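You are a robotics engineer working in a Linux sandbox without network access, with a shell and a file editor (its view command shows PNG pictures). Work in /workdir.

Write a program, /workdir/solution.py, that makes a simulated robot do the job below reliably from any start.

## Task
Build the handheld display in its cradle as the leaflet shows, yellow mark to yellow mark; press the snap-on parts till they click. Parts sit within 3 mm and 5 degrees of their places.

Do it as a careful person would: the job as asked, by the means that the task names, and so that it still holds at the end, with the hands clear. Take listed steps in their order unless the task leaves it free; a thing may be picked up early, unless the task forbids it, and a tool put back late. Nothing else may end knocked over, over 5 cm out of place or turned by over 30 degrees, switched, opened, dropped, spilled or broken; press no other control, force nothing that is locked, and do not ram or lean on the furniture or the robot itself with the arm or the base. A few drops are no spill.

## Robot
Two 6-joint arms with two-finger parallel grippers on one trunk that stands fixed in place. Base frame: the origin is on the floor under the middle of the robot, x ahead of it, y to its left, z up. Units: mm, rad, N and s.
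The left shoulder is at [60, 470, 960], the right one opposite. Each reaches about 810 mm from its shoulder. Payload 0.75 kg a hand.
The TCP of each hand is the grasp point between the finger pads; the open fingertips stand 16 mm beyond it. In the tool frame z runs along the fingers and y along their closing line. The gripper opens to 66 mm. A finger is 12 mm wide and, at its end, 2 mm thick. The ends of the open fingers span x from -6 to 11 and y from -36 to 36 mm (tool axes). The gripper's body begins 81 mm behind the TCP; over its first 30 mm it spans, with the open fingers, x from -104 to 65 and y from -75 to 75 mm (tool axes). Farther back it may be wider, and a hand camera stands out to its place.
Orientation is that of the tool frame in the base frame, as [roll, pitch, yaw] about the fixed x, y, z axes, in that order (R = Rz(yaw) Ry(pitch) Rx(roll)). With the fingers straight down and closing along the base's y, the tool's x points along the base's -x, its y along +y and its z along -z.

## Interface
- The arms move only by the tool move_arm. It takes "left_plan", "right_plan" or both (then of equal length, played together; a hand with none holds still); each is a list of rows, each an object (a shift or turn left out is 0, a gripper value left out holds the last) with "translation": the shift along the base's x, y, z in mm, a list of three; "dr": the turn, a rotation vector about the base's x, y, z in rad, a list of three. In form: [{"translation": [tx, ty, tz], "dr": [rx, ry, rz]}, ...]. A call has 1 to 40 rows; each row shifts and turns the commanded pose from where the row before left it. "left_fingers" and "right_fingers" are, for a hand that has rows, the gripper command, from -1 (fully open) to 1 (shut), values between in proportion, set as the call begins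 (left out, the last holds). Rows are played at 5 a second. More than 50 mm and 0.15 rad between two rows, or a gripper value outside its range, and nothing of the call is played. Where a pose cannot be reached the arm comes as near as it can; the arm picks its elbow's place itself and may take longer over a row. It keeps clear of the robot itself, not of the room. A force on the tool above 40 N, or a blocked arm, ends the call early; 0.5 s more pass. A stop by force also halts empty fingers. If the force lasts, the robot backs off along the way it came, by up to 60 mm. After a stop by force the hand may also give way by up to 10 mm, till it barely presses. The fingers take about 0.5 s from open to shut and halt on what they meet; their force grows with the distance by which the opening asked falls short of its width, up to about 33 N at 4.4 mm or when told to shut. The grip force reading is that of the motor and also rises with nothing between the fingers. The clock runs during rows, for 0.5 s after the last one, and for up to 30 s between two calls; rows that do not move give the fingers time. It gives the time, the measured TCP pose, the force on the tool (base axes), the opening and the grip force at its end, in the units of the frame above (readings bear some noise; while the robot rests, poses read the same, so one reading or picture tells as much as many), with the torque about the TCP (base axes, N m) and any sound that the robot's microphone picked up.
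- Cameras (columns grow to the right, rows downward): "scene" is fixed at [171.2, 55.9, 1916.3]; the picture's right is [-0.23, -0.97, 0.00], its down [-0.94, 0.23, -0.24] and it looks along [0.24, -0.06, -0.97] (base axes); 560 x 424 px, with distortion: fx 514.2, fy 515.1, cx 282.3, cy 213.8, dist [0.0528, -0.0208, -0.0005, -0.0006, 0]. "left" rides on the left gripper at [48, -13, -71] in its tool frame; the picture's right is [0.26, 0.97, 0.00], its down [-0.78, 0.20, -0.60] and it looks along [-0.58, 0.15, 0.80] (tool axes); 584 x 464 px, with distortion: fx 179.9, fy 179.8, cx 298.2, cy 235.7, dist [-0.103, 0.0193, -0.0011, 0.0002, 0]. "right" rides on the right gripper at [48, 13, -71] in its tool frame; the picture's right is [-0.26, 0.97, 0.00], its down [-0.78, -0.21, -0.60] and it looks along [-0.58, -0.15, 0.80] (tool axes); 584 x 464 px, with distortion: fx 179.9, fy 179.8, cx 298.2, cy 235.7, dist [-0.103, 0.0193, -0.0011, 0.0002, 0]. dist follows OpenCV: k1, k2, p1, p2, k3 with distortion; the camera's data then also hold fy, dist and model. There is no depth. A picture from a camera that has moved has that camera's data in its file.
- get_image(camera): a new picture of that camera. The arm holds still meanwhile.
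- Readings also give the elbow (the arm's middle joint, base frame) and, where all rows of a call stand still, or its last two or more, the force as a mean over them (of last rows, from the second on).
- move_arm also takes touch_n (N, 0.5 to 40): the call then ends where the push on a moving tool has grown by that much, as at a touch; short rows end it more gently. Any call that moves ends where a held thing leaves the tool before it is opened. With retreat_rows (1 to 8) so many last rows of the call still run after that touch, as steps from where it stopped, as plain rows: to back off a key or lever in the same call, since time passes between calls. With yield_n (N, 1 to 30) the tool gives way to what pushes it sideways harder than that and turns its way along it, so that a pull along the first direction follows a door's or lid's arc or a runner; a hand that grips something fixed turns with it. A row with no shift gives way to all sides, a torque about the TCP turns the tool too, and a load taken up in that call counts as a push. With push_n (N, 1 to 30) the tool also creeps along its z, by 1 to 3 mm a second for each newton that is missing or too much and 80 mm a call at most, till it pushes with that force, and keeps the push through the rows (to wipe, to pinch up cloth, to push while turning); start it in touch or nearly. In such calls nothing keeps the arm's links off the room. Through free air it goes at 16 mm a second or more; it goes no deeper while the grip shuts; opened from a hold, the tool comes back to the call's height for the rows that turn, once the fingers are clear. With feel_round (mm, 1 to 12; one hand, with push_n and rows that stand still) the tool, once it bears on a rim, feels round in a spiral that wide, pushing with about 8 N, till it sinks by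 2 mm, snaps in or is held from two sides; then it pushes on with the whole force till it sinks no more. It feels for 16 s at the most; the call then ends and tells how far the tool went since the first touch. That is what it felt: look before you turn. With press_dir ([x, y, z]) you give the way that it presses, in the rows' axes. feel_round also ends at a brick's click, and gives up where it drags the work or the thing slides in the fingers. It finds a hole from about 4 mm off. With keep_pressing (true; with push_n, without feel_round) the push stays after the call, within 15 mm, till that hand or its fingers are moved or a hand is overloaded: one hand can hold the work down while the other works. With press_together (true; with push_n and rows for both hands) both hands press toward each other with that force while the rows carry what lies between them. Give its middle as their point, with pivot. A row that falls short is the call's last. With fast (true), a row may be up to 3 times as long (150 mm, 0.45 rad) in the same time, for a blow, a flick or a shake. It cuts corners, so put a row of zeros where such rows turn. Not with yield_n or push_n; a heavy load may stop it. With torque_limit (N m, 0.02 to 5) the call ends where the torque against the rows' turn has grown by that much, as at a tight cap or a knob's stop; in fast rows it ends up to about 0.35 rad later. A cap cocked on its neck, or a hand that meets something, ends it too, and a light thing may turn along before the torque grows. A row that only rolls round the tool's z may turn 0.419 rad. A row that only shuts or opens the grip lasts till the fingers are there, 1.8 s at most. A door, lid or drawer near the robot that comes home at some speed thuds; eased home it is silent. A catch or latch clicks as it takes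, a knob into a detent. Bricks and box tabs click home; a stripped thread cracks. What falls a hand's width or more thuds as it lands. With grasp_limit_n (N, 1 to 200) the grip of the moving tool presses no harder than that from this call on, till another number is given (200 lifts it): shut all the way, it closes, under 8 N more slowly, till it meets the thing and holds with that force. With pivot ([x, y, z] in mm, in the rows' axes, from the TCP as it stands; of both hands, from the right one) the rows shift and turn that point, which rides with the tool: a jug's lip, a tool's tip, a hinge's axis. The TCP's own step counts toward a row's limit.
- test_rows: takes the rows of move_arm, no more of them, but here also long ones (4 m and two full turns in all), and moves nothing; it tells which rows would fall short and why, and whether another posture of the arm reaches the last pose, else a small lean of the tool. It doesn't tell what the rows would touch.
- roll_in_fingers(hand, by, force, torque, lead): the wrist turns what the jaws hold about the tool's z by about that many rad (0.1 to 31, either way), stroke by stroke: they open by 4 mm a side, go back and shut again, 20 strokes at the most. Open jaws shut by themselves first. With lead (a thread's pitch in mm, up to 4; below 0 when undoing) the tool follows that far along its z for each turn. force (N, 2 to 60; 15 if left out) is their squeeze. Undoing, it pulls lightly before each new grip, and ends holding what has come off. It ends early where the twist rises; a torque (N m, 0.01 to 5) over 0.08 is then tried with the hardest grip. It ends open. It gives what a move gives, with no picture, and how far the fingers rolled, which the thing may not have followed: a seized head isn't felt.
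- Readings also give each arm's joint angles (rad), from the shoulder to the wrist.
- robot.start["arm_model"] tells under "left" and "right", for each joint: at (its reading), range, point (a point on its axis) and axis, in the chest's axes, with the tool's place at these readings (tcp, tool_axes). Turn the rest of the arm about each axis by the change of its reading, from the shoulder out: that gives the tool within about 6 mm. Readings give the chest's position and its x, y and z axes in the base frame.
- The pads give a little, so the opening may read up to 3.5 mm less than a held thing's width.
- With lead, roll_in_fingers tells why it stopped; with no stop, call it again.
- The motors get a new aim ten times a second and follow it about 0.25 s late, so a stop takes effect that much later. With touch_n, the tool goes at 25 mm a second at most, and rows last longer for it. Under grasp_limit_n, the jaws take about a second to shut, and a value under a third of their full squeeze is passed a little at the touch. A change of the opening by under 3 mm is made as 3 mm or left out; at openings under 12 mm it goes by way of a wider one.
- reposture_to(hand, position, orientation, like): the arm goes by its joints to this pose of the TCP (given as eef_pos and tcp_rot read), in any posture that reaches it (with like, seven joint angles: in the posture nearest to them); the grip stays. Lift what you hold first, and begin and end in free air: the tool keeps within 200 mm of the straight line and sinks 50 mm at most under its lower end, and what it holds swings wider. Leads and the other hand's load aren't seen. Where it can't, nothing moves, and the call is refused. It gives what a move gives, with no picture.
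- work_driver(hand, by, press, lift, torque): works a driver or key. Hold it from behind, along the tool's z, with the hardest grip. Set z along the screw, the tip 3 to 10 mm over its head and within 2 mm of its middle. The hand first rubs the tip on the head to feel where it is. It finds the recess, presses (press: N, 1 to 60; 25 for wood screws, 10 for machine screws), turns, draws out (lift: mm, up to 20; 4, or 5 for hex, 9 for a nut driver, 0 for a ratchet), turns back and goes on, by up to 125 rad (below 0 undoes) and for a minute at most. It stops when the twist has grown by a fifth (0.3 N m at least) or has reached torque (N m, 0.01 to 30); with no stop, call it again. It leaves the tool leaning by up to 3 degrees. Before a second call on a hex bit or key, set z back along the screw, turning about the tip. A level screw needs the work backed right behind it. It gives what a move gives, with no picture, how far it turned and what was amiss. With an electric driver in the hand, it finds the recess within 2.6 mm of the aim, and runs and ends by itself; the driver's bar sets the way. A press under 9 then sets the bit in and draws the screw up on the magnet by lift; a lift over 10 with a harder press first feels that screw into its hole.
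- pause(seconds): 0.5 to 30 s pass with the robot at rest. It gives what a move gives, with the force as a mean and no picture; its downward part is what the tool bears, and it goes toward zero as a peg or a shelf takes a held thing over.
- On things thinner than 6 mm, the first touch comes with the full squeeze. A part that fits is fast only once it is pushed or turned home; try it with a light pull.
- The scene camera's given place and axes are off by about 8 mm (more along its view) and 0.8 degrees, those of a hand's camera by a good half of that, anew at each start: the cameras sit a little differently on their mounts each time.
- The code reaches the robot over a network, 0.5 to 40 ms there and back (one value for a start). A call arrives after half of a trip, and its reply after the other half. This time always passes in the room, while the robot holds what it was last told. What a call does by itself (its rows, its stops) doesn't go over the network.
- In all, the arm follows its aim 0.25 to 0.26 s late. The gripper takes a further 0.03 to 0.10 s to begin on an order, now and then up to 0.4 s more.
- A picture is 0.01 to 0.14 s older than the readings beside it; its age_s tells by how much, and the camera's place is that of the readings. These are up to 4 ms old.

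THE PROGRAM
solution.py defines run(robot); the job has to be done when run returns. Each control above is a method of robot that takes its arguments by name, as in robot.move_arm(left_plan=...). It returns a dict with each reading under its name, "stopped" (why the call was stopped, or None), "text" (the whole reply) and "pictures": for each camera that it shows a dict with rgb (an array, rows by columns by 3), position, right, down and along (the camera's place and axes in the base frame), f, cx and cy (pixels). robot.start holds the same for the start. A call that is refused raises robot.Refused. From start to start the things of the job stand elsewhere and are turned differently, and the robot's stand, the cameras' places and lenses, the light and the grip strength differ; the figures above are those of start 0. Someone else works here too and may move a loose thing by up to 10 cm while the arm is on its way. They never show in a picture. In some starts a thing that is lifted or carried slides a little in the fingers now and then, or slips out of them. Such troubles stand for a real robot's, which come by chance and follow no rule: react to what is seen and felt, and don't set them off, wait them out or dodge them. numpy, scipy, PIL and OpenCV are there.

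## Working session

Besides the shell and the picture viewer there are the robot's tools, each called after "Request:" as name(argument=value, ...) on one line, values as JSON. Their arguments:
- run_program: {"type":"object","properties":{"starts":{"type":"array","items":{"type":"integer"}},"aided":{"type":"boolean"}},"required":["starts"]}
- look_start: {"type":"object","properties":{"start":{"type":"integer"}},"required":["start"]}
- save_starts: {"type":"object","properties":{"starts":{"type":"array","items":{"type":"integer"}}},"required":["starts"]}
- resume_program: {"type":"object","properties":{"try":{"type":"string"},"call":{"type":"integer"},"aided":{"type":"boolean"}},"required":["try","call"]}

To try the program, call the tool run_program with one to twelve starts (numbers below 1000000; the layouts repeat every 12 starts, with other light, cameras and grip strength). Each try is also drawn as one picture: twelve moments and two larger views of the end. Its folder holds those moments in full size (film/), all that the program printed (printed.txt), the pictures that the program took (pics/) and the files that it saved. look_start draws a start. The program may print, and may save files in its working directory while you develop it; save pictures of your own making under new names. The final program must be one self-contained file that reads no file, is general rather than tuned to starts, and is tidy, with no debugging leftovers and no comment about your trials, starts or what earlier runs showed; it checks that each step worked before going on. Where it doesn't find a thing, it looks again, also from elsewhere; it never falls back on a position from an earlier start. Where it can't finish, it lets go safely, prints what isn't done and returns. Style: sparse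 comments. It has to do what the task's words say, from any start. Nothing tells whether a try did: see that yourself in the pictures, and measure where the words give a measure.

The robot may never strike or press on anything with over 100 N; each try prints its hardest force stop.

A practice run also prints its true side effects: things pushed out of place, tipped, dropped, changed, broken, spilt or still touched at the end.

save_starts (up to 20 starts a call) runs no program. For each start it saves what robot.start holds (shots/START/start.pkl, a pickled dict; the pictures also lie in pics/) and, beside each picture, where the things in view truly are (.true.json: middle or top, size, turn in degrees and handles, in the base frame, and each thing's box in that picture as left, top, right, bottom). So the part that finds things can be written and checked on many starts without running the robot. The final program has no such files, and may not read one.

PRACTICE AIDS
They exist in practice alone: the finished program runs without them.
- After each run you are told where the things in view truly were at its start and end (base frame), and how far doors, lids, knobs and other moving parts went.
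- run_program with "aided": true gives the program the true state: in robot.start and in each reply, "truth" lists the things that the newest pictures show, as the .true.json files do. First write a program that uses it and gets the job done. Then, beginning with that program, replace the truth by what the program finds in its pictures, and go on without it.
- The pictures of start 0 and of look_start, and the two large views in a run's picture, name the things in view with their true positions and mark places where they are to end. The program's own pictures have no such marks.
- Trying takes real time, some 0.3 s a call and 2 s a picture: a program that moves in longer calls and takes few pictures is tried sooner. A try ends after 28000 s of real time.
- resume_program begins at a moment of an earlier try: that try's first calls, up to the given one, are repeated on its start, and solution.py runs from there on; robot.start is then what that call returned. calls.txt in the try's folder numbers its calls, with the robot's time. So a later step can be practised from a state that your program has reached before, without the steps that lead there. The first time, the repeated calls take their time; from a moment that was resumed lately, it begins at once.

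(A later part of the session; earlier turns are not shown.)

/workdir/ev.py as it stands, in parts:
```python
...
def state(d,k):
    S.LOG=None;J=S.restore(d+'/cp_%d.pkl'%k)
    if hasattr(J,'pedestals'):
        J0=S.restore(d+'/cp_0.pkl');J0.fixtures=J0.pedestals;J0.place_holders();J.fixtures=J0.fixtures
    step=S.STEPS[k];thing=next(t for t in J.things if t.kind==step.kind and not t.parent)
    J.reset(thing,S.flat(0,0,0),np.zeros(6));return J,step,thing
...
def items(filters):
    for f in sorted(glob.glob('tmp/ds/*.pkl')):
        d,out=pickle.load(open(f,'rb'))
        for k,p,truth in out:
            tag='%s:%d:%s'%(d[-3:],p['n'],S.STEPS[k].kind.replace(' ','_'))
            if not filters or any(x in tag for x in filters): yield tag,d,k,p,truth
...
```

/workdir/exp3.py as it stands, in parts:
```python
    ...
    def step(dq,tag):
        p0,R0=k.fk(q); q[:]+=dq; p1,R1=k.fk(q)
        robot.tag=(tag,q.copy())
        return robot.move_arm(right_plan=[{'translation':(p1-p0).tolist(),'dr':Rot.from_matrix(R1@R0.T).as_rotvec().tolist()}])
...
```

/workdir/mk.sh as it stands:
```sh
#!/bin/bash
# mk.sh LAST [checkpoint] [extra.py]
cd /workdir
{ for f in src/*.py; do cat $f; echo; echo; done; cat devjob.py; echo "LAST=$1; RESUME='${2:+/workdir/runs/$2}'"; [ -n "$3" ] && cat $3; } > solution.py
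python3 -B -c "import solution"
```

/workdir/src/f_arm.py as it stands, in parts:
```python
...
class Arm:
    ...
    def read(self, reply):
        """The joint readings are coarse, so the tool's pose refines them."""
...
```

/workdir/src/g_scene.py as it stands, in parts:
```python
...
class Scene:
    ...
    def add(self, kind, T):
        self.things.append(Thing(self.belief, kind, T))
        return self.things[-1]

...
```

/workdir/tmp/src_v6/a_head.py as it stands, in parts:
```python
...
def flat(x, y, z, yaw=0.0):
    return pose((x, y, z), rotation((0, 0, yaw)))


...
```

```bash
cd /workdir && sed -n 401,780p src/h_job.py; cat devjob.py; cat exp20.py
```

```text
        free, waits, owed, wanted = [arm.force[2]], 0, 0, np.inf
        for _ in range(40):
            miss = apply(arm.hand(), point) - target
            height, pressing = miss[2], arm.force[2] - np.clip(np.median(free), 2, 5)
            owed = 0.8 * owed + max(height - wanted, -owed)
            say("   nudge", miss, "F", arm.force)
            if height < 0.4 or pressing > 3.5 or owed > 6.5 and pressing > 1:
                break
            drop, over = min(height, 2.8), height - mouth
            if over > 0.3:
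                free.append(arm.force[2])
                drop = min(drop, max(0.45 * over, 1.3))
            if 0.3 < over < 2.5 and norm(miss[:2]) > leeway:
                waits += 1
                if waits <= 3:
                    drop = max(0.3, over / 3)
                elif norm(miss[:2]) > 2 * leeway and mouth:
                    return np.inf
            wanted = height - drop
            arm.nudge(point, target + (0, 0, wanted))
        return height

    # ---- handling

    @staticmethod
    def holds(arm, step):
        return -4 < arm.opening - step.width < 2.5

    def check_hold(self, arm, step):
        if not self.holds(arm, step):
            raise Lost("the %s is not in the fingers" % step.kind)

    def take(self, arm, step, thing, heading, lean, skew=0):
        grip = grip_pose(step, heading, lean, skew)
        clear = max(thing.shape.face - step.grip[1], 0) + abs(skew) * step.width
        self.make_way(arm)
        above = raised(thing.T @ grip, clear + 35)
        behind = shifted(above, -40 * np.r_[above[:2, 0] / norm(above[:2, 0]), 0])
        self.travel(arm, behind if not thing.parent and arm.solve(behind) is not None else above)
        arm.set_opening(wide(step))
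        if not (self.inspect(arm, thing) or thing.parent):
            raise Lost("the %s is not where it was" % step.kind)
        if not thing.parent:
            arm.move(raised(thing.T @ grip, clear + 25), pace=12)
        arm.move(raised(thing.T @ grip, clear + 10), pace=8)
        # From straight above, the knob is hardly darker than its holder.
        if not (self.inspect(arm, thing) or thing.parent or step.kind == "knob"):
            raise Lost("the %s is not where it was" % step.kind)
        for _ in range(3):
            left = self.lower(arm, TIP, apply(thing.T @ grip, TIP))
            if left > (-1.2 if step.tilt else -2.5):
                break
            arm.move(raised(thing.T @ grip, clear + 20), pace=8)
            arm.move(raised(thing.T @ grip, clear + 8), pace=8)
        if left > max(clear - 1.2, 4):
            raise Lost("the fingers do not get down beside the %s" % step.kind)
        arm.set_opening(0, rows=10, grasp_limit_n=step.squeeze)
        say("  gripped", arm.opening, arm.reply[arm.side + "_grip_force"], arm.force)
        self.check_hold(arm, step)
        T = inv(arm.hand()) @ thing.T @ flat(0, 0, 0, gap(thing.T @ grip, arm.hand())[5])
        T[1, 3] = 0
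        doubt = spread(thing, 0.7, 0.5, 0.015, 0.015) * [1, 0.2, 1, 1, 1, 1] * (3 if thing.parent else 1)
        doubt[3] += abs(skew) / 2
        if thing.ground and thing.home is None and not thing.tries:
            thing.home = (thing.T, thing.ground)
        thing.ground, thing.held_as = [], step
        self.reset(thing, T, doubt, holder=arm)
        self.rise(arm)
        self.check_hold(arm, step)

    def resting_places(self, arm, step, thing, rolls):
        """Batches of ways to lay the held thing down, the most wanted first: its holder, then the bare bench.

        Each way is a cost, the hand's pose and what lies under the thing.
        """
        level, upright = thing.T[:3, :3].T, thing.kind == step.kind
        if upright and thing.home:
            turns = np.arange(0, 360, 180 if thing.period == np.pi else 360 if thing.period else 15) * DEG
            yield [(0, thing.home[0] @ flat(0, 0, 0, turn) @ inv(thing.T), thing.home[1]) for turn in turns]
        for roll in rolls:
            ways = []
            for turn in np.arange(24) * 15 * DEG:
                T = pose((0, 0, 0), rotation((0, 0, yaw_of(self.seat(step)) + turn)) @ rotation(-roll * level[:, 1]) @ level)
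                lowest = np.vstack([apply(T @ thing.T, thing.shape.corners), apply(T, FINGERS[0].pts)])[:, 2].min()
                askew = abs(wrap(turn, thing.period if upright else np.pi)) if thing.period or roll else 0
                ways.append((3 * askew, shifted(T, self.free_spot(thing) - (*(T @ thing.T)[:2, 3], lowest)), []))
            yield ways

    def put_down(self, arm, step, thing, rolls=(0,)):
        """Lays the held thing down where it is easy to take again, rolled by the first of `rolls` that can be done."""
        for ways in self.resting_places(arm, step, thing, rolls):
            ways = [(cost + norm(gap(hand, arm.hand())[3:]), hand, ground) for cost, hand, ground in ways
                    if arm.at_ease(hand, 90) and self.headroom(raised(hand, 2), wide(step), thing) > 0]
            if ways:
                break
        else:
            raise Trouble("there is no place to put the %s" % step.kind)
        _, hand, ground = min(ways, key=lambda way: way[0])
        say("  put down", hand[:3, 3], hand[:3, 2])
        if len(rolls) > 1:
            self.rise(arm, CARRY + 40)
            arm.move(raised(hand, 90))
        self.travel(arm, raised(hand, 16))
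        if self.lower(arm, TIP, apply(hand, TIP) + (0, 0, 0.7)) > 0.4:
            arm.shift((0, 0, 3))
        arm.set_opening(wide(step), rows=5)
        self.reset(thing, thing.pose(), spread(thing, 2, 1, 0.02, 0.03))
        thing.ground = ground
        self.rise(arm)

    def slide(self, arm, step, held):
        """Pushes the low corner of a part, `held` in the hand, into the pocket's. Returns its height if it got there."""
        seat, (_, corner, way) = self.seat(step), self.entry(arm, step)
        for _ in range(6):
            T = inv(seat) @ arm.hand() @ held
            lack = ((corner - apply(T, corner)) * np.sign(corner))[:2].max() + 0.5
            say("   slide", apply(T, corner) - corner, "F", arm.force)
            if lack < 0.3 or arm.force[2] > 9:
                break
            arm.shift(way * min(lack + 0.5, 2))
        T = inv(seat) @ arm.hand() @ held
        return apply(T, corner)[2] if norm(T[:2, 3]) < 3.5 else np.inf

    def put(self, arm, step, thing, turn):
        """Brings the held part down on to its seat and lets go; where it meets an edge, it goes up and tries again."""
        def goal(height):
            return raised(self.entry(arm, step)[0] @ flat(0, 0, 0, turn) @ inv(thing.T), height)

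        def report(word):
            say("  " + word, untwist(inv(self.seat(step) @ flat(0, 0, 0, turn)) @ thing.pose()) * [1, 1, 1, 1e3, 1e3, 1e3])

        for attempt in range(7):
            self.belief.loosen(thing.slot, 0.3 * self.slack(thing) * (attempt > 0))
            # Only against the bare bench does a slide in the fingers show for sure.
            self.travel(arm, pose((*self.free_spot(thing)[:2], max(CARRY, goal(25)[2, 3])), goal(0)[:3, :3]))
            self.check_hold(arm, step)
            self.inspect(arm, thing)
            for height in (30, 11):
                self.travel(arm, goal(step.mouth + height))
                self.check_hold(arm, step)
                self.inspect(arm, thing, 0.6, loose=False)
            report("hover")
            T, corner, _ = self.entry(arm, step)
            beyond = 1.5 if step.tilt else 0
            aside = 0.7 * np.array([np.cos(2.4 * attempt), np.sin(2.4 * attempt), 0]) * (attempt > 1)
            point = apply(thing.T @ flat(0, 0, 0, -turn), corner)
            left = self.lower(arm, point, apply(T, corner) + aside - (0, 0, beyond), step.mouth - step.leave + beyond,
                              0.9 if step.tilt else 0.6)
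            if step.tilt and left - beyond < step.short + 1:
                left = self.slide(arm, step, thing.T @ flat(0, 0, 0, -turn))
            self.jostle()
            report("down")
            if left < step.short or arm.clicked:
                break
            self.rise(arm, arm.hand()[2, 3] + 30)
        else:
            raise Trouble("the %s does not go in" % step.kind)
        self.check_hold(arm, step)
        arm.set_opening(step.spread, rows=5)

    def settle(self, step, thing, loose):
        """From now on the thing is taken to lie in its seat."""
        self.jostle()
        self.reset(thing, self.seat(step), spread(thing, 0.8, 1.2, 0.004, 0.02) * (1 if loose else 0.4), self.built[step.base])

    def overlook(self, arm, step, thing):
        """Looks straight down on a part in its seat, with the fingers out of the way. Returns how far off it lies."""
        self.rise(arm)
        arm.set_opening(66)
        over = shifted(arm.hand(), (thing.T[:3, 3] - arm.camera()[:3, 3]) * [1, 1, 0])
        if arm.solve(over) is not None:
            arm.move(over)
        seen = self.inspect(arm, thing, 0.33)
        off = untwist(inv(self.seat(step)) @ thing.T)
        say("  left", seen, off * [1, 1, 1, 1e3, 1e3, 1e3])
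        return np.abs(off[:2]).max() + abs(off[5]) * thing.shape.high[0] * bool(thing.period) if seen else np.inf

    def touch(self, arm, spot, opening, heading, lean):
        """Rests the fingertips on the origin of the frame `spot`."""
        hand = spot @ flat(0, 0, 0, heading) @ pose((0, 0, 0), leaning(0, lean)) @ pose(-TIP)
        for _ in range(3):
            self.rise(arm, hand[2, 3] + 28)
            if abs(arm.opening - opening) > 3:
                arm.set_opening(opening, rows=6, grasp_limit_n=20)
            self.travel(arm, raised(hand, 16))
            if self.lower(arm, TIP, apply(hand, TIP) - (0, 0, 6), 7, 0.9) < np.inf:
                say("  touch", apply(inv(spot) @ arm.hand(), TIP))
                return
        raise Trouble("the fingers cannot be lined up")

    def lies_flat(self, arm, step, thing, heading, lean):
        """Feels the part's height at two opposite corners, and wipes one that is left on the rim into the pocket."""
        _, corner, way = self.entry(arm, step)
        for side in SIDES:
            spot = self.seat(step) @ pose(0.55 * side * corner + (0, 0, thing.shape.face))
            for _ in range(3):
                self.touch(arm, spot, 0, heading, lean)
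                arm.bear(3)
                height = apply(inv(spot) @ arm.hand(), TIP)[2]
                say("  height", side, height, arm.force)
                if height < 1.1:
                    break
                arm.bear(3, np.tile(-side * 1.5 * way, (8, 1)))
                say("  rubbed", apply(inv(spot) @ arm.hand(), TIP), arm.force)
            else:
                return False
        return True

    def bring(self, step, thing, plan):
        arm, lean, skew, taking, putting = plan
        say(step.kind, arm.side, np.array([lean, skew, taking, putting]) / DEG)
        if thing.period <= np.pi:
            turn = taking - putting * bool(thing.period)
            thing.T, taking = thing.T @ flat(0, 0, 0, turn), taking - turn
        self.take(arm, step, thing, taking, lean, skew)
        arm.clicked = False
        self.put(arm, step, thing, putting - taking)

    def finish(self, step, thing, plan):
        """Sees to it that a part which lies in its seat is home, and checks that."""
        arm, lean, _, _, heading = plan
        self.settle(step, thing, not arm.clicked)
        if step.tilt:
            sits = self.lies_flat(arm, step, thing, heading, lean)
            self.settle(step, thing, not sits)
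            self.overlook(arm, step, thing)
        elif step.press:
            for _ in range(2):
                if not arm.clicked:
                    self.overlook(arm, step, thing)
                    self.touch(arm, thing.T @ pose((0, 0, step.press[1])), step.press[0], heading, lean)
                    arm.press(TIP)
                    self.settle(step, thing, not arm.clicked)
            sits = arm.clicked
            if self.overlook(arm, step, thing) == np.inf and not sits:
                raise Lost("the %s is not in its place" % step.kind)
        else:
            off = self.overlook(arm, step, thing)
            if off == np.inf:
                raise Lost("the %s is not in its place" % step.kind)
            sits = off < 2.2
        if not sits:
            raise Trouble("the %s does not sit right" % step.kind)
        self.built[step.kind] = thing

    # ---- parts that have strayed

    def look_at_ends(self, thing):
        """Tells the foot of a tipped part from its top. Returns whether a camera could get a view of either."""
        for side, arm, lean in product(SIDES, self.arms, (10, 25)):
            heading = yaw_of(thing.T) + np.pi * (side > 0)
            goal = flat(*thing.T[:2, 3], thing.T[2, 3] + 70, heading) @ pose((-140, 0, 0), leaning(0, lean * DEG))
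            if arm.at_ease(goal, 40) and self.headroom(goal, 66, thing) > 12:
                self.approach(arm, goal)
                view = arm.look()
                if self.measure(arm, view, thing, self.slack(thing)):
                    view.T = arm.camera()
                    self.tell_apart(view, thing, [thing.kind])
                    return True
        return False

    def retrieve(self, step, thing):
        """Takes a part by any grip and lays it down in the open, rolled towards upright if the grip allows."""
        if thing.kind in FLIPPED or thing.kind == "tipped spacer":
            rolling = (0, 180) if thing.period else range(0, 360, 15)
        else:
            rolling = (180,) if thing.kind in TIPPED and self.look_at_ends(thing) else ()
        size, ways = thing.shape.high, []
        height = step.grip[1] if thing.kind == step.kind else max(thing.shape.face / 2 - 3.5, 0.5)
        for heading in range(0, 360, 90 if thing.period else 15):
            length, width = size[:2] if heading % 180 == 0 or not thing.period else size[1::-1]
            for back in (3, 0.45 * length, -0.45 * length)[:3 if length > 20 else 1] if width < 30 else ():
                held = step._replace(width=2 * width, grip=(back, height))
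                for arm, lean in product(self.arms, (12, 24, 32, 38)):
                    way = self.ease(arm, thing.T @ grip_pose(held, heading * DEG, lean * DEG), wide(held), thing)
                    if way:
                        useful = heading in rolling and lean > 20
                        cost = way[0] + abs(lean - (38 if useful else 31)) / 6 + abs(back) / 20 + 4 * (not useful)
                        ways.append((cost + self.chance.uniform(0, thing.tries), arm, held, heading * DEG, lean * DEG, useful))
        if not ways:
            raise Trouble("no grip on the %s is within reach" % thing.kind)
        cost, arm, held, heading, lean, useful = min(ways, key=lambda way: way[0])
        say("retrieve", thing.kind, arm.side, round(cost, 1), held.grip, heading / DEG, lean / DEG, useful)
        if not thing.period:
            thing.T, heading = thing.T @ flat(0, 0, 0, heading), 0
        self.take(arm, held, thing, heading, lean)
        most = 124 if thing.kind in FLIPPED else 88
        self.put_down(arm, held, thing, np.r_[most:55:-4, 0] * DEG if useful else (0,))

    def recover(self, thing):
        """Lays down what is still held and draws the hands back."""
        arm = thing.holder
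        if arm and self.holds(arm, thing.held_as):
            self.put_down(arm, thing.held_as, thing)
        for arm in self.arms:
            if arm.opening > 2 and arm.reply[arm.side + "_grip_force"] > 2:
                arm.set_opening(arm.opening + 10, rows=5)
            self.rise(arm)

    def attempt(self, step, thing, lost):
        """One go at fitting a part. Returns False if the part could only be laid ready."""
        if lost:
            self.find(step, thing)
        plan = self.plan(step, thing) if thing.kind == step.kind else None
        if plan:
            arm, lean, skew, heading, _ = plan
            off = untwist(inv(self.seat(step)) @ thing.T)
            askew = abs(wrap(off[5], thing.period)) * thing.shape.high[0] if thing.period else 0
            if lost and norm(off[:2]) + askew < 2 and abs(off[2]) < 4:
                self.make_way(arm)
                self.travel(arm, raised(self.seat(step) @ grip_pose(step, plan[4], lean), 60))
                arm.clicked = False
            elif not lost or self.cramp(thing.T @ grip_pose(step, heading, lean, skew), wide(step), thing) < 7:
                self.bring(step, thing, plan)
            else:
                plan = None
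        self.finish(step, thing, plan) if plan else self.retrieve(step, thing)
        return bool(plan)

    def install(self, step):
        thing = next((t for t in self.things if t.kind == step.kind and not t.parent), None)
        lost = thing is None
        thing = thing or self.add(step.kind, flat(*self.seat(step)[:2, 3], 0))
        for _ in range(12):
            try:
                if self.attempt(step, thing, lost):
                    return
                lost = True
            except Trouble as trouble:
                print(trouble)
                say("TROUBLE", trouble)
                lost, thing.tries = isinstance(trouble, Lost) or lost and not thing.parent, thing.tries + 1
                if thing.tries > 7:
                    break
                try:
                    self.recover(thing)
                except Trouble:
                    lost = True
        raise Trouble("the %s could not be fitted" % step.kind)

    def prepare(self):
        found = []
        for arm in self.arms:
            arm.take_control(arm.solve(station(arm, PARK)))
        for arm in self.arms:
            self.fit_fingers(arm, arm.look())
            self.calibrate(arm)
            found += self.survey(arm)
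            arm.move(station(arm, PARK))
        self.assign(found)
        self.place_holders()

    def withdraw(self):
        """Lays down what is still held and takes both hands clear of the work."""
        for arm in self.arms:
            if arm.command is not None:
                with suppress(Trouble, arm.robot.Refused):
                    for thing in self.things:
                        if thing.holder is arm:
                            self.recover(thing)
                with suppress(Trouble, arm.robot.Refused):
                    self.park(arm)


def run(robot):
    job, remaining = Job(robot), list(STEPS)
    try:
        job.prepare()
        while remaining:
            job.install(remaining[0])
            remaining.pop(0)
    except (Trouble, robot.Refused) as trouble:
        print("Stopped: %s. Not fitted: %s." % (trouble, ", ".join(step.kind for step in remaining)))
    job.withdraw()
import pickle as _pk, os as _os, time as _tm
np.set_printoptions(precision=1,suppress=True,linewidth=200)
class Log:
    def __init__(s,robot,n=0):
        s.r=robot; s.start=robot.start; s.Refused=robot.Refused; s.f=open('log.pkl','wb'); s.n=n; s.tag=''
        s.put('start',{},robot.start)
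    def put(s,name,k,r):
        s.last=r
        _pk.dump((s.n,name,s.tag,k,r),s.f); s.f.flush(); s.n+=1
    def __getattr__(s,name):
        def call(**k):
            r=getattr(s.r,name)(**k); s.put(name,k,r)
            t=r.get('text','')
            for key in ('sound','Sound','hear','click'):
                if key in t: say('   TEXT',[l for l in t.split('\n') if key in l][:2]);break
            return r
        return call
ALLENDS=False;LOG=None;_F=None;_V=None
def say(*a):
    global _F
    if _F is None: _F=open('say.txt','w')
    print(LOG.n-1 if LOG else '',*a,file=_F,flush=True)
def _ids():
    d={id(v):('g',k) for k,v in globals().items() if isinstance(v,type) and v.__module__==Job.__module__}
    d.update({id(v):('s',k) for k,v in SHAPES.items()});d[id(LOG)]=('r',0)
    d.update({id(v[1]):('w',k) for k,v in WAITING.items() if v[1]})
    return d
def save(job,name):
    ids=_ids()
    class P(_pk.Pickler):
        def persistent_id(s,o): return ('t',STEPS.index(o)) if isinstance(o,Step) and o in STEPS else ('u',tuple(o)) if isinstance(o,Step) else ('n',0) if isinstance(o,(Fit,View)) else ids.get(id(o))
    with open('cp_%s.pkl'%name,'wb') as f:
        _pk.dump(LOG.n-1,f);P(f).dump(job)
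    say('CHECKPOINT',name)
def restore(path):
    class U(_pk.Unpickler):
        def persistent_load(s,p): return {'t':STEPS.__getitem__,'u':lambda k:Step(*k),'g':lambda k:globals()[k],'s':SHAPES.get,'r':lambda k:LOG,'w':lambda k:WAITING[k][1],'n':lambda k:None}[p[0]](p[1])
    with open(path,'rb') as f:
        n=_pk.load(f);job=U(f).load()
    if LOG: LOG.n=n+1
    return job
_measure=Scene.measure
def _m(self,arm,view,thing,*a,**k):
    global _V
    thing.surprise=0;T0=thing.pose();t=_tm.time()
    ok=_measure(self,arm,view,thing,*a,**k);f=thing.fit
    say('     see',thing.kind,'OK' if ok else 'NO','%.2f n%d s%.0f'%(f.score,f.count,thing.surprise),untwist(inv(T0)@f.frame)*[1,1,1,1e3,1e3,1e3])
    if _V is None: _V=open('fits.pkl','wb')
    if f.count>=5: _pk.dump((LOG.n-1,arm.side,thing.kind,ok,f.edges.uv+f.edges.normal*0,f.agree,view.T,f.frame,arm.hand(),arm.opening,[(t.kind,t.pose()) for t in self.things]),_V);_V.flush()
    return ok
Scene.measure=_m
def run(robot):
    global LOG
    LOG=robot=Log(robot)
    if 'arm_model' in robot.start and not RESUME:
        job=Job(robot);job.prepare();first=0
    else:
        job=restore(RESUME);first=int(RESUME.split('_')[-1][:-4].strip('p'))
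    main(job,first)
def truth(*word):
    return [(t['name'][-9:],t['centre'],t.get('yaw'),t.get('tilt')) for t in LOG.last.get('truth',[]) if any(w in t['name'] for w in word)]
def main(job,first):
    try:
        for k in range(first,LAST):
            save(job,k);job.install(STEPS[k])
        save(job,LAST);say('ALL DONE')
    except Trouble as e: print('GAVE UP',e);say('GAVE UP',e)
    job.withdraw()
SWEEP=6
KEY={'knob':'wheel','red cap':'red key','yellow cap':'yellow key','green cap':'green key','cover':'front cover'}
def tr(kind): return truth(KEY.get(kind,kind))
DROP={'rows':None}
_play=Arm.play
def _p(self,rows,**o):
    th=DROP.get('thing')
    if DROP['rows'] is not None and th.holder is self and not o:
        k=DROP['rows']
        if len(rows)==1: DROP['rows']=0
        if k<len(rows) or len(rows)==1:
            DROP['rows']=None;origin=self.hand()[:3,3]
            if k>0 and len(rows)>1: _play(self,rows[:k])
            at=self.hand()[:3,3];f=self.side+'_fingers'
            try:
                _play(self,(rows[k:k+7] if len(rows)>1 else [])+[{}]*2,**{f:float(np.clip(1-(self.opening+7)/33,-1,1))})
                _play(self,[{}]*3,**{f:1.0})
            except Lost: pass
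            say('DROPPED',th.kind,at,self.hand()[:3,3]);self.lose_control();self.origin=origin
            raise Lost('harness drop')
        DROP['rows']-=len(rows)
    return _play(self,rows,**o)
Arm.play=_p
def main(job,first):
    rng=np.random.default_rng(int(abs(job.things[1].T[0,3])*1e4))
    chosen=set(rng.choice([k for k in range(18) if k!=10],NDROP,replace=False).tolist()) if not FIXED else FIXED
    say('chosen',sorted(chosen))
    for k in range(first,LAST):
        save(job,k);step=STEPS[k]
        if k in chosen:
            DROP['thing']=next((t for t in job.things if t.kind==step.kind and not t.parent),None)
            DROP['rows']=int(rng.integers(6,58)) if DROP['thing'] else None
        try:
            job.install(step)
            if k in chosen: say('RESULT ok',k,step.kind,tr(step.kind))
        except Trouble as e:
            say('RESULT FAIL',k,step.kind,tr(step.kind))
            if step.kind in('shell','board','frame'): break
            for t in job.things:
                if t.kind.endswith(step.kind) and t.tries:
                    try: job.recover(t)
                    except Trouble: pass
                    t.holder=None;t.parent=job.built['cradle']
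        DROP['rows']=None
    say('ALL DONE');job.withdraw()
NDROP=6;FIXED=None
```

```bash
cd /workdir && ls tmp/ds; cat lib.py; python3 - <<'E'
import ev
its=list(ev.items([]))
print(len(its))
from collections import Counter
print(Counter((t.split(':')[0],t.split(':')[2]) for t,*_ in its))
for a in its:
    try: ev.state(a[1],a[2])
    except BaseException as e: print(a[0],repr(e))
E
```

```text
034_start136.pkl
034_start142.pkl
034_start143.pkl
034_start144.pkl
034_start145.pkl
034_start146.pkl
034_start147.pkl
039_start148.pkl
039_start149.pkl
039_start150.pkl
039_start151.pkl
039_start152.pkl
039_start153.pkl
039_start154.pkl
039_start155.pkl
import numpy as np, cv2, json, pickle
from scipy.spatial.transform import Rotation as Rot
def loadcam(p):
    d=json.load(open(p.replace('.png','.json')))
    d['rgb']=cv2.imread(p)[:,:,::-1].copy()
    return d
def KD(c):
    return np.array([[c['f'],0,c['cx']],[0,c['fy'],c['cy']],[0,0,1.]]),np.array(c['dist'],float)
def camR(c):
    return np.array([c['right'],c['down'],c['along']],float).T
def ray(c,uv):
    K,D=KD(c)
    p=cv2.undistortPointsIter(np.array(uv,float).reshape(-1,1,2),K,D,None,None,(cv2.TERM_CRITERIA_COUNT,50,0)).reshape(-1,2)
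    return np.c_[p,np.ones(len(p))]@camR(c).T
def onz(c,uv,z):
    r=ray(c,uv);o=np.array(c['position'])
    return o+r*((z-o[2])/r[:,2])[:,None]
def proj(c,P):
    K,D=KD(c)
    q=(np.array(P,float).reshape(-1,3)-np.array(c['position']))@camR(c)
    return cv2.projectPoints(q,np.zeros(3),np.zeros(3),K,D)[0].reshape(-1,2)
import glob
def rundir(n):
    return sorted(glob.glob('/workdir/runs/%03d_*'%n))[0] if isinstance(n,int) else n
def loadlog(n):
    out=[]
    with open(rundir(n)+'/log.pkl','rb') as f:
        while True:
            try: out.append(pickle.load(f))
            except Exception: break
    return out
def Rm(rpy): return Rot.from_euler('xyz',rpy).as_matrix()
def sheet(ims,cols,path,scale=1):
    ims=[cv2.resize(i,None,fx=scale,fy=scale,interpolation=cv2.INTER_CUBIC) if scale!=1 else i for i in ims]
    h=max(i.shape[0] for i in ims);w=max(i.shape[1] for i in ims)
    rows=(len(ims)+cols-1)//cols
    o=np.zeros((rows*h,cols*w,3),np.uint8)
    for k,i in enumerate(ims): o[k//cols*h:k//cols*h+i.shape[0],k%cols*w:k%cols*w+i.shape[1]]=i
    cv2.imwrite(path,o[:,:,::-1])
def plot(panels,path,W=1500,H=170):
    cols=[(0,0,200),(200,0,0),(0,140,0),(0,140,200),(160,0,160),(90,90,90)]
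    out=[]
    for P in panels:
        im=np.full((H,W,3),255,np.uint8)
        P=[np.array(s,float) for s in P]; P=[np.c_[np.arange(len(s)),s] if s.ndim==1 else s for s in P]
        A=np.vstack(P);lo=np.nanmin(A,0);hi=np.nanmax(A,0)+1e-9
        f=lambda s:np.c_[50+(s[:,0]-lo[0])/(hi[0]-lo[0])*(W-60),H-8-(s[:,1]-lo[1])/(hi[1]-lo[1])*(H-16)]
        st=10**np.floor(np.log10((hi[1]-lo[1])/2.0));st*= 1 if (hi[1]-lo[1])/st<8 else 2 if (hi[1]-lo[1])/st<14 else 5
        for v in np.arange(np.ceil(lo[1]/st)*st,hi[1],st):
            y=int(f(np.array([[0,v]]))[0,1]);cv2.line(im,(50,y),(W,y),(220,220,220));cv2.putText(im,'%g'%round(v,4),(2,y+4),0,0.4,(0,0,0))
        for s,c in zip(P,cols):
            q=f(s).astype(np.int32);cv2.polylines(im,[q],False,c,1,cv2.LINE_AA)
            for x in q: cv2.circle(im,tuple(map(int,x)),1,c,-1)
        im[-1]=0;out.append(im)
    cv2.imwrite(path,np.vstack(out))
def pics(n):
    out=[];last=None
    for i,name,tag,a,r in loadlog(n):
        if 'left_eef_pos' in r: last=r
        if name=='get_image':
            h=a['camera'];p=dict(r['pictures'][h]);p.update(n=i,tag=tag,hand=h,read=last);out.append(p)
    return out
def crop(im,x0,y0,x1,y1,s=3,gamma=1.0,grid=20):
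    c=im[y0:y1,x0:x1]
    c=(255*(c/255.)**gamma).astype(np.uint8)
    c=cv2.resize(c,None,fx=s,fy=s,interpolation=cv2.INTER_CUBIC)
    if grid:
        for x in range(-(-x0//grid)*grid,x1,grid):
            X=int((x-x0+.5)*s);cv2.line(c,(X,0),(X,6),(255,255,0));cv2.putText(c,str(x),(X-10,17),0,.35,(255,255,0))
        for y in range(-(-y0//grid)*grid,y1,grid):
            Y=int((y-y0+.5)*s);cv2.line(c,(0,Y),(6,Y),(255,255,0));cv2.putText(c,str(y),(8,Y+4),0,.35,(255,255,0))
    return c
181
Counter({('144', 'diffuser'): 7, ('145', 'diffuser'): 7, ('147', 'spacer'): 7, ('148', 'yellow_cap'): 7, ('149', 'spacer'): 7, ('149', 'light_guide'): 7, ('149', 'diffuser'): 7, ('149', 'knob'): 7, ('150', 'speaker'): 7, ('151', 'board'): 7, ('152', 'board'): 7, ('153', 'bezel'): 7, ('153', 'red_cap'): 7, ('154', 'screen'): 7, ('155', 'green_cap'): 7, ('142', 'yellow_cap'): 6, ('149', 'bezel'): 6, ('152', 'spacer'): 6, ('149', 'cover'): 4, ('153', 'shell'): 4, ('153', 'light_guide'): 4, ('154', 'shell'): 4, ('155', 'shell'): 4, ('136', 'speaker'): 2, ('142', 'green_cap'): 2, ('143', 'speaker'): 2, ('146', 'frame'): 2, ('146', 'diffuser'): 2, ('148', 'battery'): 2, ('148', 'light_guide'): 2, ('148', 'cover'): 2, ('149', 'battery'): 2, ('151', 'battery'): 2, ('151', 'spacer'): 2, ('153', 'spacer'): 2, ('153', 'cover'): 2, ('154', 'speaker'): 2, ('154', 'spacer'): 2, ('155', 'spacer'): 2, ('155', 'frame'): 2, ('155', 'light_guide'): 2, ('155', 'bezel'): 2})
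142:1002:yellow_cap StopIteration()
142:1006:yellow_cap StopIteration()
142:1012:yellow_cap StopIteration()
142:1017:yellow_cap StopIteration()
142:1022:yellow_cap StopIteration()
142:1026:yellow_cap StopIteration()
```

```bash
cd /workdir && python3 - <<'E'
import re
s=open('ev.py').read()
s=s.replace("thing=next(t for t in J.things if t.kind==step.kind and not t.parent)","thing=next((t for t in J.things if t.kind==step.kind and not t.parent),None) or J.add(step.kind,S.flat(0,0,0))")
open('ev.py','w').write(s)
E
./mk.sh 18; time python3 ev.py > tmp/ev0.txt; cat tmp/ev0.txt
```

```text
Still running in the background as job /tmp/bash_jobs.1000/ca922c670352 (pid 11539).
```

```bash
cd /workdir && cat /tmp/bash_jobs.1000/ca922c670352/stderr; cut -c1-150 tmp/ev0.txt
```

```text
real	9m41.644s
user	17m25.975s
sys	0m4.704s
136:92:speaker 13s t0 | T+0 0.71
136:96:speaker 8s t0 | T+0 0.64
142:1002:yellow_cap 6s unseen | x 0.30 tip[508, -103, 749]
142:1006:yellow_cap 4s unseen | x 0.27 yel[508, -104, 749]
142:1012:yellow_cap 8s unseen | 
142:1017:yellow_cap 8s unseen | 
142:1022:yellow_cap 9s t0 | T+0 0.35 c+0 0.29 fli
142:1026:yellow_cap 5s t0 | T+0 0.66 c+0 0.61 fli
142:1126:green_cap 8s t0 | T+0 0.35 c+0 0.33 fli
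142:1131:green_cap 7s t0 | T+0 0.54 c+0 0.49 fli
143:147:speaker 11s t0 | T+0 0.78 x 0.23 tip[327, -426, 750] x 0.21 fli[324, -417, 750] x 0.21 fli[324, -417, 750]
143:151:speaker 9s t0 | T+0 0.75
144:617:diffuser 3s unseen | x 0.31 dif[698, 69, 745] x 0.19 dif[675, 6, 757]
144:622:diffuser 3s unseen | x 0.54 dif[476, 2, 762] x 0.41 dif[502, 2, 777] x 0.29 dif[678, 1, 757]
144:626:diffuser 2s unseen | 
144:632:diffuser 5s unseen | x 0.78 dif[359, 11, 739] x 0.30 dif[679, 68, 757] x 0.30 dif[368, 16, 757]
144:636:diffuser 3s unseen | x 0.80 dif[358, 11, 740] x 0.19 dif[360, 8, 757] x 0.15 dif[372, -15, 740]
144:659:diffuser 3s unseen | x 0.81 dif[355, 9, 740] x 0.29 dif[356, 11, 757]
144:663:diffuser 2s unseen | x 0.81 dif[355, 9, 740] x 0.18 dif[368, -16, 739] x 0.16 dif[357, 15, 757]
145:573:diffuser 3s unseen | x 0.86 dif[400, 81, 739] x 0.41 dif[498, 18, 777] x 0.30 dif[401, 81, 757]
145:576:diffuser 2s unseen | x 0.86 dif[401, 81, 740] x 0.17 dif[513, 74, 757]
145:602:diffuser 2s unseen | x 0.86 dif[399, 78, 741] x 0.23 dif[397, 83, 757] x 0.20 dif[515, 75, 757]
145:606:diffuser 2s unseen | x 0.86 dif[399, 78, 740] x 0.17 dif[512, 74, 757]
145:637:diffuser 2s unseen | x 0.89 dif[400, 78, 739] x 0.25 dif[400, 78, 757]
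145:641:diffuser 2s unseen | x 0.85 dif[400, 78, 740] x 0.22 dif[421, 58, 740] x 0.18 dif[514, 74, 757]
145:675:diffuser 2s unseen | x 0.89 dif[397, 75, 740] x 0.25 dif[398, 76, 757] x 0.22 dif[515, 75, 757]
146:446:frame 2s t19 | T+1 0.72 x 0.38 fra[568, 345, 756] x 0.20 fra[418, 205, 757] x 0.17 fra[418, 206, 754]
146:450:frame 3s t19 | T+1 0.72 x 0.19 fra[416, 204, 757]
146:671:diffuser 2s t0 | T-2 0.79 x 0.42 dif[501, 9, 781]
146:675:diffuser 2s t0 | T+1 0.80 x 0.55 dif[496, 8, 779]
147:352:spacer 5s t0 | x 0.40 tip[468, -103, 749] x 0.35 tip[530, -104, 749]
147:356:spacer 5s t0 | x 0.26 tip[457, -90, 749]
147:362:spacer 4s t0 | 
147:367:spacer 5s t0 | T+0 0.26 x 0.24 tip[542, -46, 749]
147:371:spacer 4s t0 | 
147:377:spacer 5s t0 | T+0 0.29
147:381:spacer 4s t0 | 
148:185:battery 13s t0 | T+1 0.67 c+1 0.47 fli
148:189:battery 9s t0 | T+0 0.68 c+0 0.54 fli x 0.19 fli[366, 6, 744]
148:557:light_guide 2s t0 | T+0 0.65 x 0.47 lig[467, 57, 755]
148:561:light_guide 3s t0 | T+0 0.67 x 0.44 lig[526, -73, 751] x 0.43 lig[466, -74, 751]
148:834:cover 9s t0 | T+0 0.48
148:838:cover 8s t0 | T+0 0.51
148:954:yellow_cap 7s t180 | c+0 0.49 yel T+0 0.47
148:958:yellow_cap 6s t180 | T+0 0.44 c+0 0.42 yel
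148:964:yellow_cap 7s t180 | c+0 0.44 yel T+0 0.42
148:969:yellow_cap 8s t180 | c+0 0.51 yel T+0 0.49
148:1011:yellow_cap 7s t95 | T+0 0.48 c+0 0.45 yel
148:1014:yellow_cap 5s t95 | T+0 0.48 c+0 0.37 yel
148:1066:yellow_cap 8s t95 | T+0 0.52 c+0 0.45 yel
149:185:battery 13s t0 | T+0 0.67 c+1 0.51 fli x 0.19 tip[369, -7, 740]
149:190:battery 10s t0 | T-1 0.75 c-2 0.58 fli x 0.22 fli[366, 8, 742]
149:321:spacer 7s t0 | T+0 0.58 x 0.39 tip[451, 72, 749] x 0.38 tip[451, 72, 749] x 0.38 spa[453, 80, 749]
149:325:spacer 4s t0 | T+0 0.63
149:349:spacer 6s t0 | T+0 0.59 x 0.26 tip[470, 79, 749] x 0.21 tip[521, -89, 749]
149:352:spacer 3s t0 | T+0 0.62
149:371:spacer 4s t0 | T+0 0.58 c+0 0.35 tip
149:375:spacer 4s t0 | T+0 0.62
149:397:spacer 7s t0 | T+0 0.58 x 0.43 tip[530, 82, 749] c+0 0.35 tip
149:711:light_guide 3s t20 | 
149:716:light_guide 4s t20 | 
149:721:light_guide 3s t20 | T-1 0.63 x 0.29 lig[454, 249, 757]
149:725:light_guide 3s t20 | T-2 0.59
149:729:light_guide 2s t20 | T-4 0.63
149:752:light_guide 3s t0 | T+9 0.49 x 0.16 lig[448, 253, 757]
149:756:light_guide 2s t0 | T+10 0.55
149:956:diffuser 2s t0 | T+2 0.60 x 0.20 dif[446, 251, 757]
149:960:diffuser 2s t0 | T-1 0.35
149:964:diffuser 2s t0 | T+1 0.46 x 0.18 dif[447, 247, 757]
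149:969:diffuser 2s t0 | T+2 0.45 x 0.24 dif[518, 249, 765]
149:975:diffuser 2s t0 | x 0.32 dif[450, 244, 751] x 0.27 dif[451, 244, 751] x 0.19 dif[522, 67, 757]
149:979:diffuser 2s t0 | x 0.49 dif[490, 15, 771]
149:994:diffuser 3s t0 | x 0.61 dif[465, 58, 754]
149:1220:bezel 4s t4 | T-2 0.47 x 0.26 bez[473, 82, 754] x 0.16 bez[406, 158, 753]
149:1224:bezel 4s t4 | T-2 0.24 x 0.18 bez[446, 255, 753]
149:1229:bezel 4s t4 | 
149:1235:bezel 4s t4 | T-2 0.31 x 0.19 bez[455, 249, 753] x 0.16 bez[450, 260, 746]
149:1239:bezel 3s t4 | T-2 0.29
149:1245:bezel 3s t4 | T-4 0.23 x 0.21 bez[490, 249, 749] x 0.20 bez[478, 250, 752] x 0.16 bez[444, 246, 753]
149:1338:cover 8s t0 | 
149:1343:cover 9s t0 | 
149:1348:cover 9s t0 | T+0 0.55 x 0.19 cov[508, -188, 743] x 0.16 cov[507, -184, 744]
149:1352:cover 8s t0 | T+0 0.63 x 0.23 cov[510, -152, 741] x 0.23 cov[513, -190, 740] x 0.22 cov[513, -188, 740]
149:1653:knob 11s unseen | x 0.28 tip[498, -5, 781] x 0.24 tip[498, -6, 781] x 0.23 kno[402, -11, 746] x 0.23 kno[402, -11, 746]
149:1657:knob 11s unseen | x 0.21 tip[502, 22, 781] x 0.19 tip[371, 142, 745] x 0.17 tip[374, 148, 745]
149:1662:knob 9s unseen | x 0.22 kno[401, -11, 746] x 0.21 kno[401, -11, 746]
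149:1668:knob 12s unseen | x 0.39 fli[401, -9, 740] x 0.36 tip[489, -3, 781] x 0.35 kno[401, -9, 740] x 0.35 tip[489, -3, 781]
149:1672:knob 13s unseen | x 0.35 kno[490, -4, 781] x 0.29 fli[490, -3, 781] x 0.27 kno[490, -1, 781] x 0.27 tip[488, 24, 781]
149:1678:knob 14s unseen | x 0.43 fli[401, -10, 740] x 0.41 kno[401, -10, 740] x 0.40 kno[400, -9, 740] x 0.34 tip[487, -5, 781]
149:1688:knob 14s unseen | x 0.42 fli[401, -9, 740] x 0.42 kno[401, -9, 740] x 0.41 kno[401, -9, 740] x 0.22 tip[502, 22, 781]
150:112:speaker 11s t92 | 
150:117:speaker 11s t92 | T+0 0.46
150:121:speaker 9s t92 | T+0 0.38
150:127:speaker 12s t92 | x 0.54 tip[535, -37, 749] x 0.53 tip[535, -13, 754]
150:131:speaker 10s t92 | 
150:194:speaker 11s t92 | T+0 0.28
150:199:speaker 14s t92 | T+0 0.48
151:165:battery 18s t0 | x 0.49 bat[428, -319, 740] x 0.49 bat[428, -320, 741] x 0.41 fli[427, -320, 741] x 0.32 bat[427, -320, 742]
151:169:battery 12s t0 | x 0.69 bat[428, -319, 739] x 0.68 bat[428, -318, 740] x 0.57 bat[428, -319, 740] x 0.55 fli[428, -319, 739]
151:336:spacer 7s t0 | x 0.53 spa[605, -234, 746] x 0.52 spa[605, -234, 746] x 0.32 tip[538, -104, 748]
151:339:spacer 7s t0 | x 0.59 spa[605, -234, 746] x 0.58 spa[605, -234, 746]
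151:459:board 9s t15 | T-3 0.39
151:462:board 10s t15 | T+0 0.36
151:468:board 9s t15 | T-6 0.28
151:473:board 9s t15 | T-2 0.43
151:498:board 10s t15 | T-2 0.39
151:502:board 10s t15 | T+0 0.35
151:508:board 9s t15 | 
152:226:spacer 5s t0 | T+0 0.74 c+0 0.48 tip x 0.15 spa[741, -247, 740]
152:230:spacer 3s t0 | T+0 0.77 c+0 0.33 tip x 0.21 tip[731, -245, 740]
152:301:spacer 5s t90 | T+0 0.76 x 0.37 tip[529, 34, 754] c+0 0.33 spa
152:304:spacer 4s t90 | T+0 0.72 x 0.34 tip[449, -27, 749] c+0 0.23 spa
152:350:spacer 7s t0 | T+0 0.68 x 0.47 tip[534, -61, 749] x 0.27 tip[502, 66, 757]
152:353:spacer 5s t0 | T+0 0.65 x 0.32 tip[448, -31, 749] x 0.23 tip[449, -28, 749] x 0.22 tip[449, -43, 749]
152:534:board 10s t169 | 
152:539:board 10s t169 | 
152:544:board 11s t169 | 
152:549:board 11s t169 | 
152:554:board 10s t169 | 
152:559:board 10s t169 | 
152:563:board 10s t169 | 
153:71:shell 9s t0 | T+0 0.48
153:75:shell 8s t0 | T+0 0.43
153:81:shell 8s t0 | T+1 0.43
153:86:shell 9s t0 | T+0 0.33
153:675:spacer 7s t0 | T+0 0.55 c+0 0.41 tip x 0.32 tip[534, 52, 759] x 0.30 tip[528, -94, 749]
153:680:spacer 4s t0 | T+0 0.66 x 0.32 tip[484, 68, 754] x 0.31 tip[454, -24, 749]
153:984:light_guide 3s t22 | 
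153:989:light_guide 2s t22 | 
153:994:light_guide 3s t22 | T+0 0.69
153:998:light_guide 4s t22 | T-1 0.68
153:1223:bezel 4s t6 | T-2 0.19
153:1227:bezel 4s t6 | 
153:1233:bezel 4s t6 | T-2 0.34 x 0.16 bez[736, 272, 753]
153:1238:bezel 4s t6 | 
153:1243:bezel 3s t6 | 
153:1248:bezel 4s t6 | T-2 0.40
153:1253:bezel 4s t6 | 
153:1357:cover 9s t0 | T+0 0.50
153:1360:cover 9s t0 | T+0 0.47
153:1426:red_cap 8s t95 | T+0 0.51 c+0 0.34 red
153:1430:red_cap 4s t95 | T+0 0.48 c+0 0.35 red
153:1437:red_cap 7s t95 | T+0 0.41 c+0 0.39 red
153:1441:red_cap 5s t95 | T+0 0.49 c+0 0.32 red
153:1448:red_cap 8s t95 | T+0 0.44 c+0 0.36 red
153:1451:red_cap 5s t95 | T+0 0.45 c+0 0.34 red
153:1457:red_cap 11s t95 | T+0 0.51 c+0 0.41 red
154:74:shell 8s t0 | T+0 0.47
154:78:shell 8s t0 | T+0 0.41 x 0.17 she[396, -231, 740] x 0.16 she[396, -231, 741]
154:84:shell 8s t0 | T+1 0.43
154:89:shell 8s t0 | T+0 0.51
154:162:speaker 10s t0 | T+0 0.68 x 0.18 fli[402, -406, 750] x 0.17 fli[402, -405, 750]
154:166:speaker 6s t0 | T+0 0.72
154:372:spacer 6s t0 | T+0 0.61 c+0 0.44 tip x 0.41 tip[528, -65, 755] x 0.34 tip[533, -64, 748]
154:376:spacer 5s t0 | T+0 0.72 x 0.29 tip[477, 63, 754] x 0.28 tip[446, -15, 748] x 0.25 tip[478, 65, 756]
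154:782:screen 9s t0 | T+0 0.74 c-5 0.66 fli x 0.56 scr[518, 261, 757] x 0.30 fli[488, 52, 763]
154:786:screen 6s t0 | T+0 0.69 c-2 0.58 fli
154:823:screen 10s t180 | T-1 0.73 c+1 0.29 scr x 0.17 scr[489, -41, 765]
154:828:screen 7s t180 | T+0 0.77 c+0 0.32 scr x 0.27 fli[474, 6, 768] x 0.18 scr[473, 6, 769]
154:865:screen 9s t0 | T+0 0.74 c-1 0.62 fli x 0.39 scr[490, -40, 764] x 0.30 fli[490, -41, 764]
154:868:screen 8s t0 | T+0 0.76 c-1 0.62 fli x 0.31 fli[365, -51, 739]
154:892:screen 9s t0 | T-1 0.74 c-1 0.62 fli
155:72:shell 8s t0 | T+0 0.48
155:76:shell 8s t0 | T+0 0.46
155:82:shell 9s t0 | T+1 0.50
155:87:shell 8s t0 | 
155:420:spacer 5s t0 | T+0 0.66
155:424:spacer 3s t0 | T+0 0.69 x 0.32 tip[446, -14, 749] x 0.28 tip[444, -10, 749]
155:533:frame 2s t17 | T-2 0.73
155:537:frame 2s t17 | T+0 0.79 x 0.27 fra[450, 181, 750] x 0.19 fra[446, 187, 757]
155:624:light_guide 3s t0 | T+0 0.71 x 0.66 lig[553, 277, 757] x 0.64 lig[552, 276, 755] x 0.36 lig[639, 297, 760]
155:627:light_guide 2s t0 | T+0 0.79 x 0.65 lig[552, 275, 754] x 0.64 lig[553, 276, 757] x 0.22 lig[639, 297, 759]
155:911:bezel 4s t0 | T+1 0.61
155:916:bezel 3s t0 | T-1 0.66
155:1217:green_cap 8s t95 | T+0 0.29 c+0 0.28 gre
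155:1221:green_cap 5s t95 | T+0 0.37 c+0 0.36 gre
155:1227:green_cap 6s t95 | 
155:1232:green_cap 9s t95 | c+0 0.45 gre T+0 0.41
155:1286:green_cap 7s t95 | c+0 0.38 gre T+0 0.33
155:1290:green_cap 7s t95 | T+0 0.38 c+0 0.36 gre
155:1296:green_cap 7s t95 | c+0 0.42 gre T+0 0.40
```

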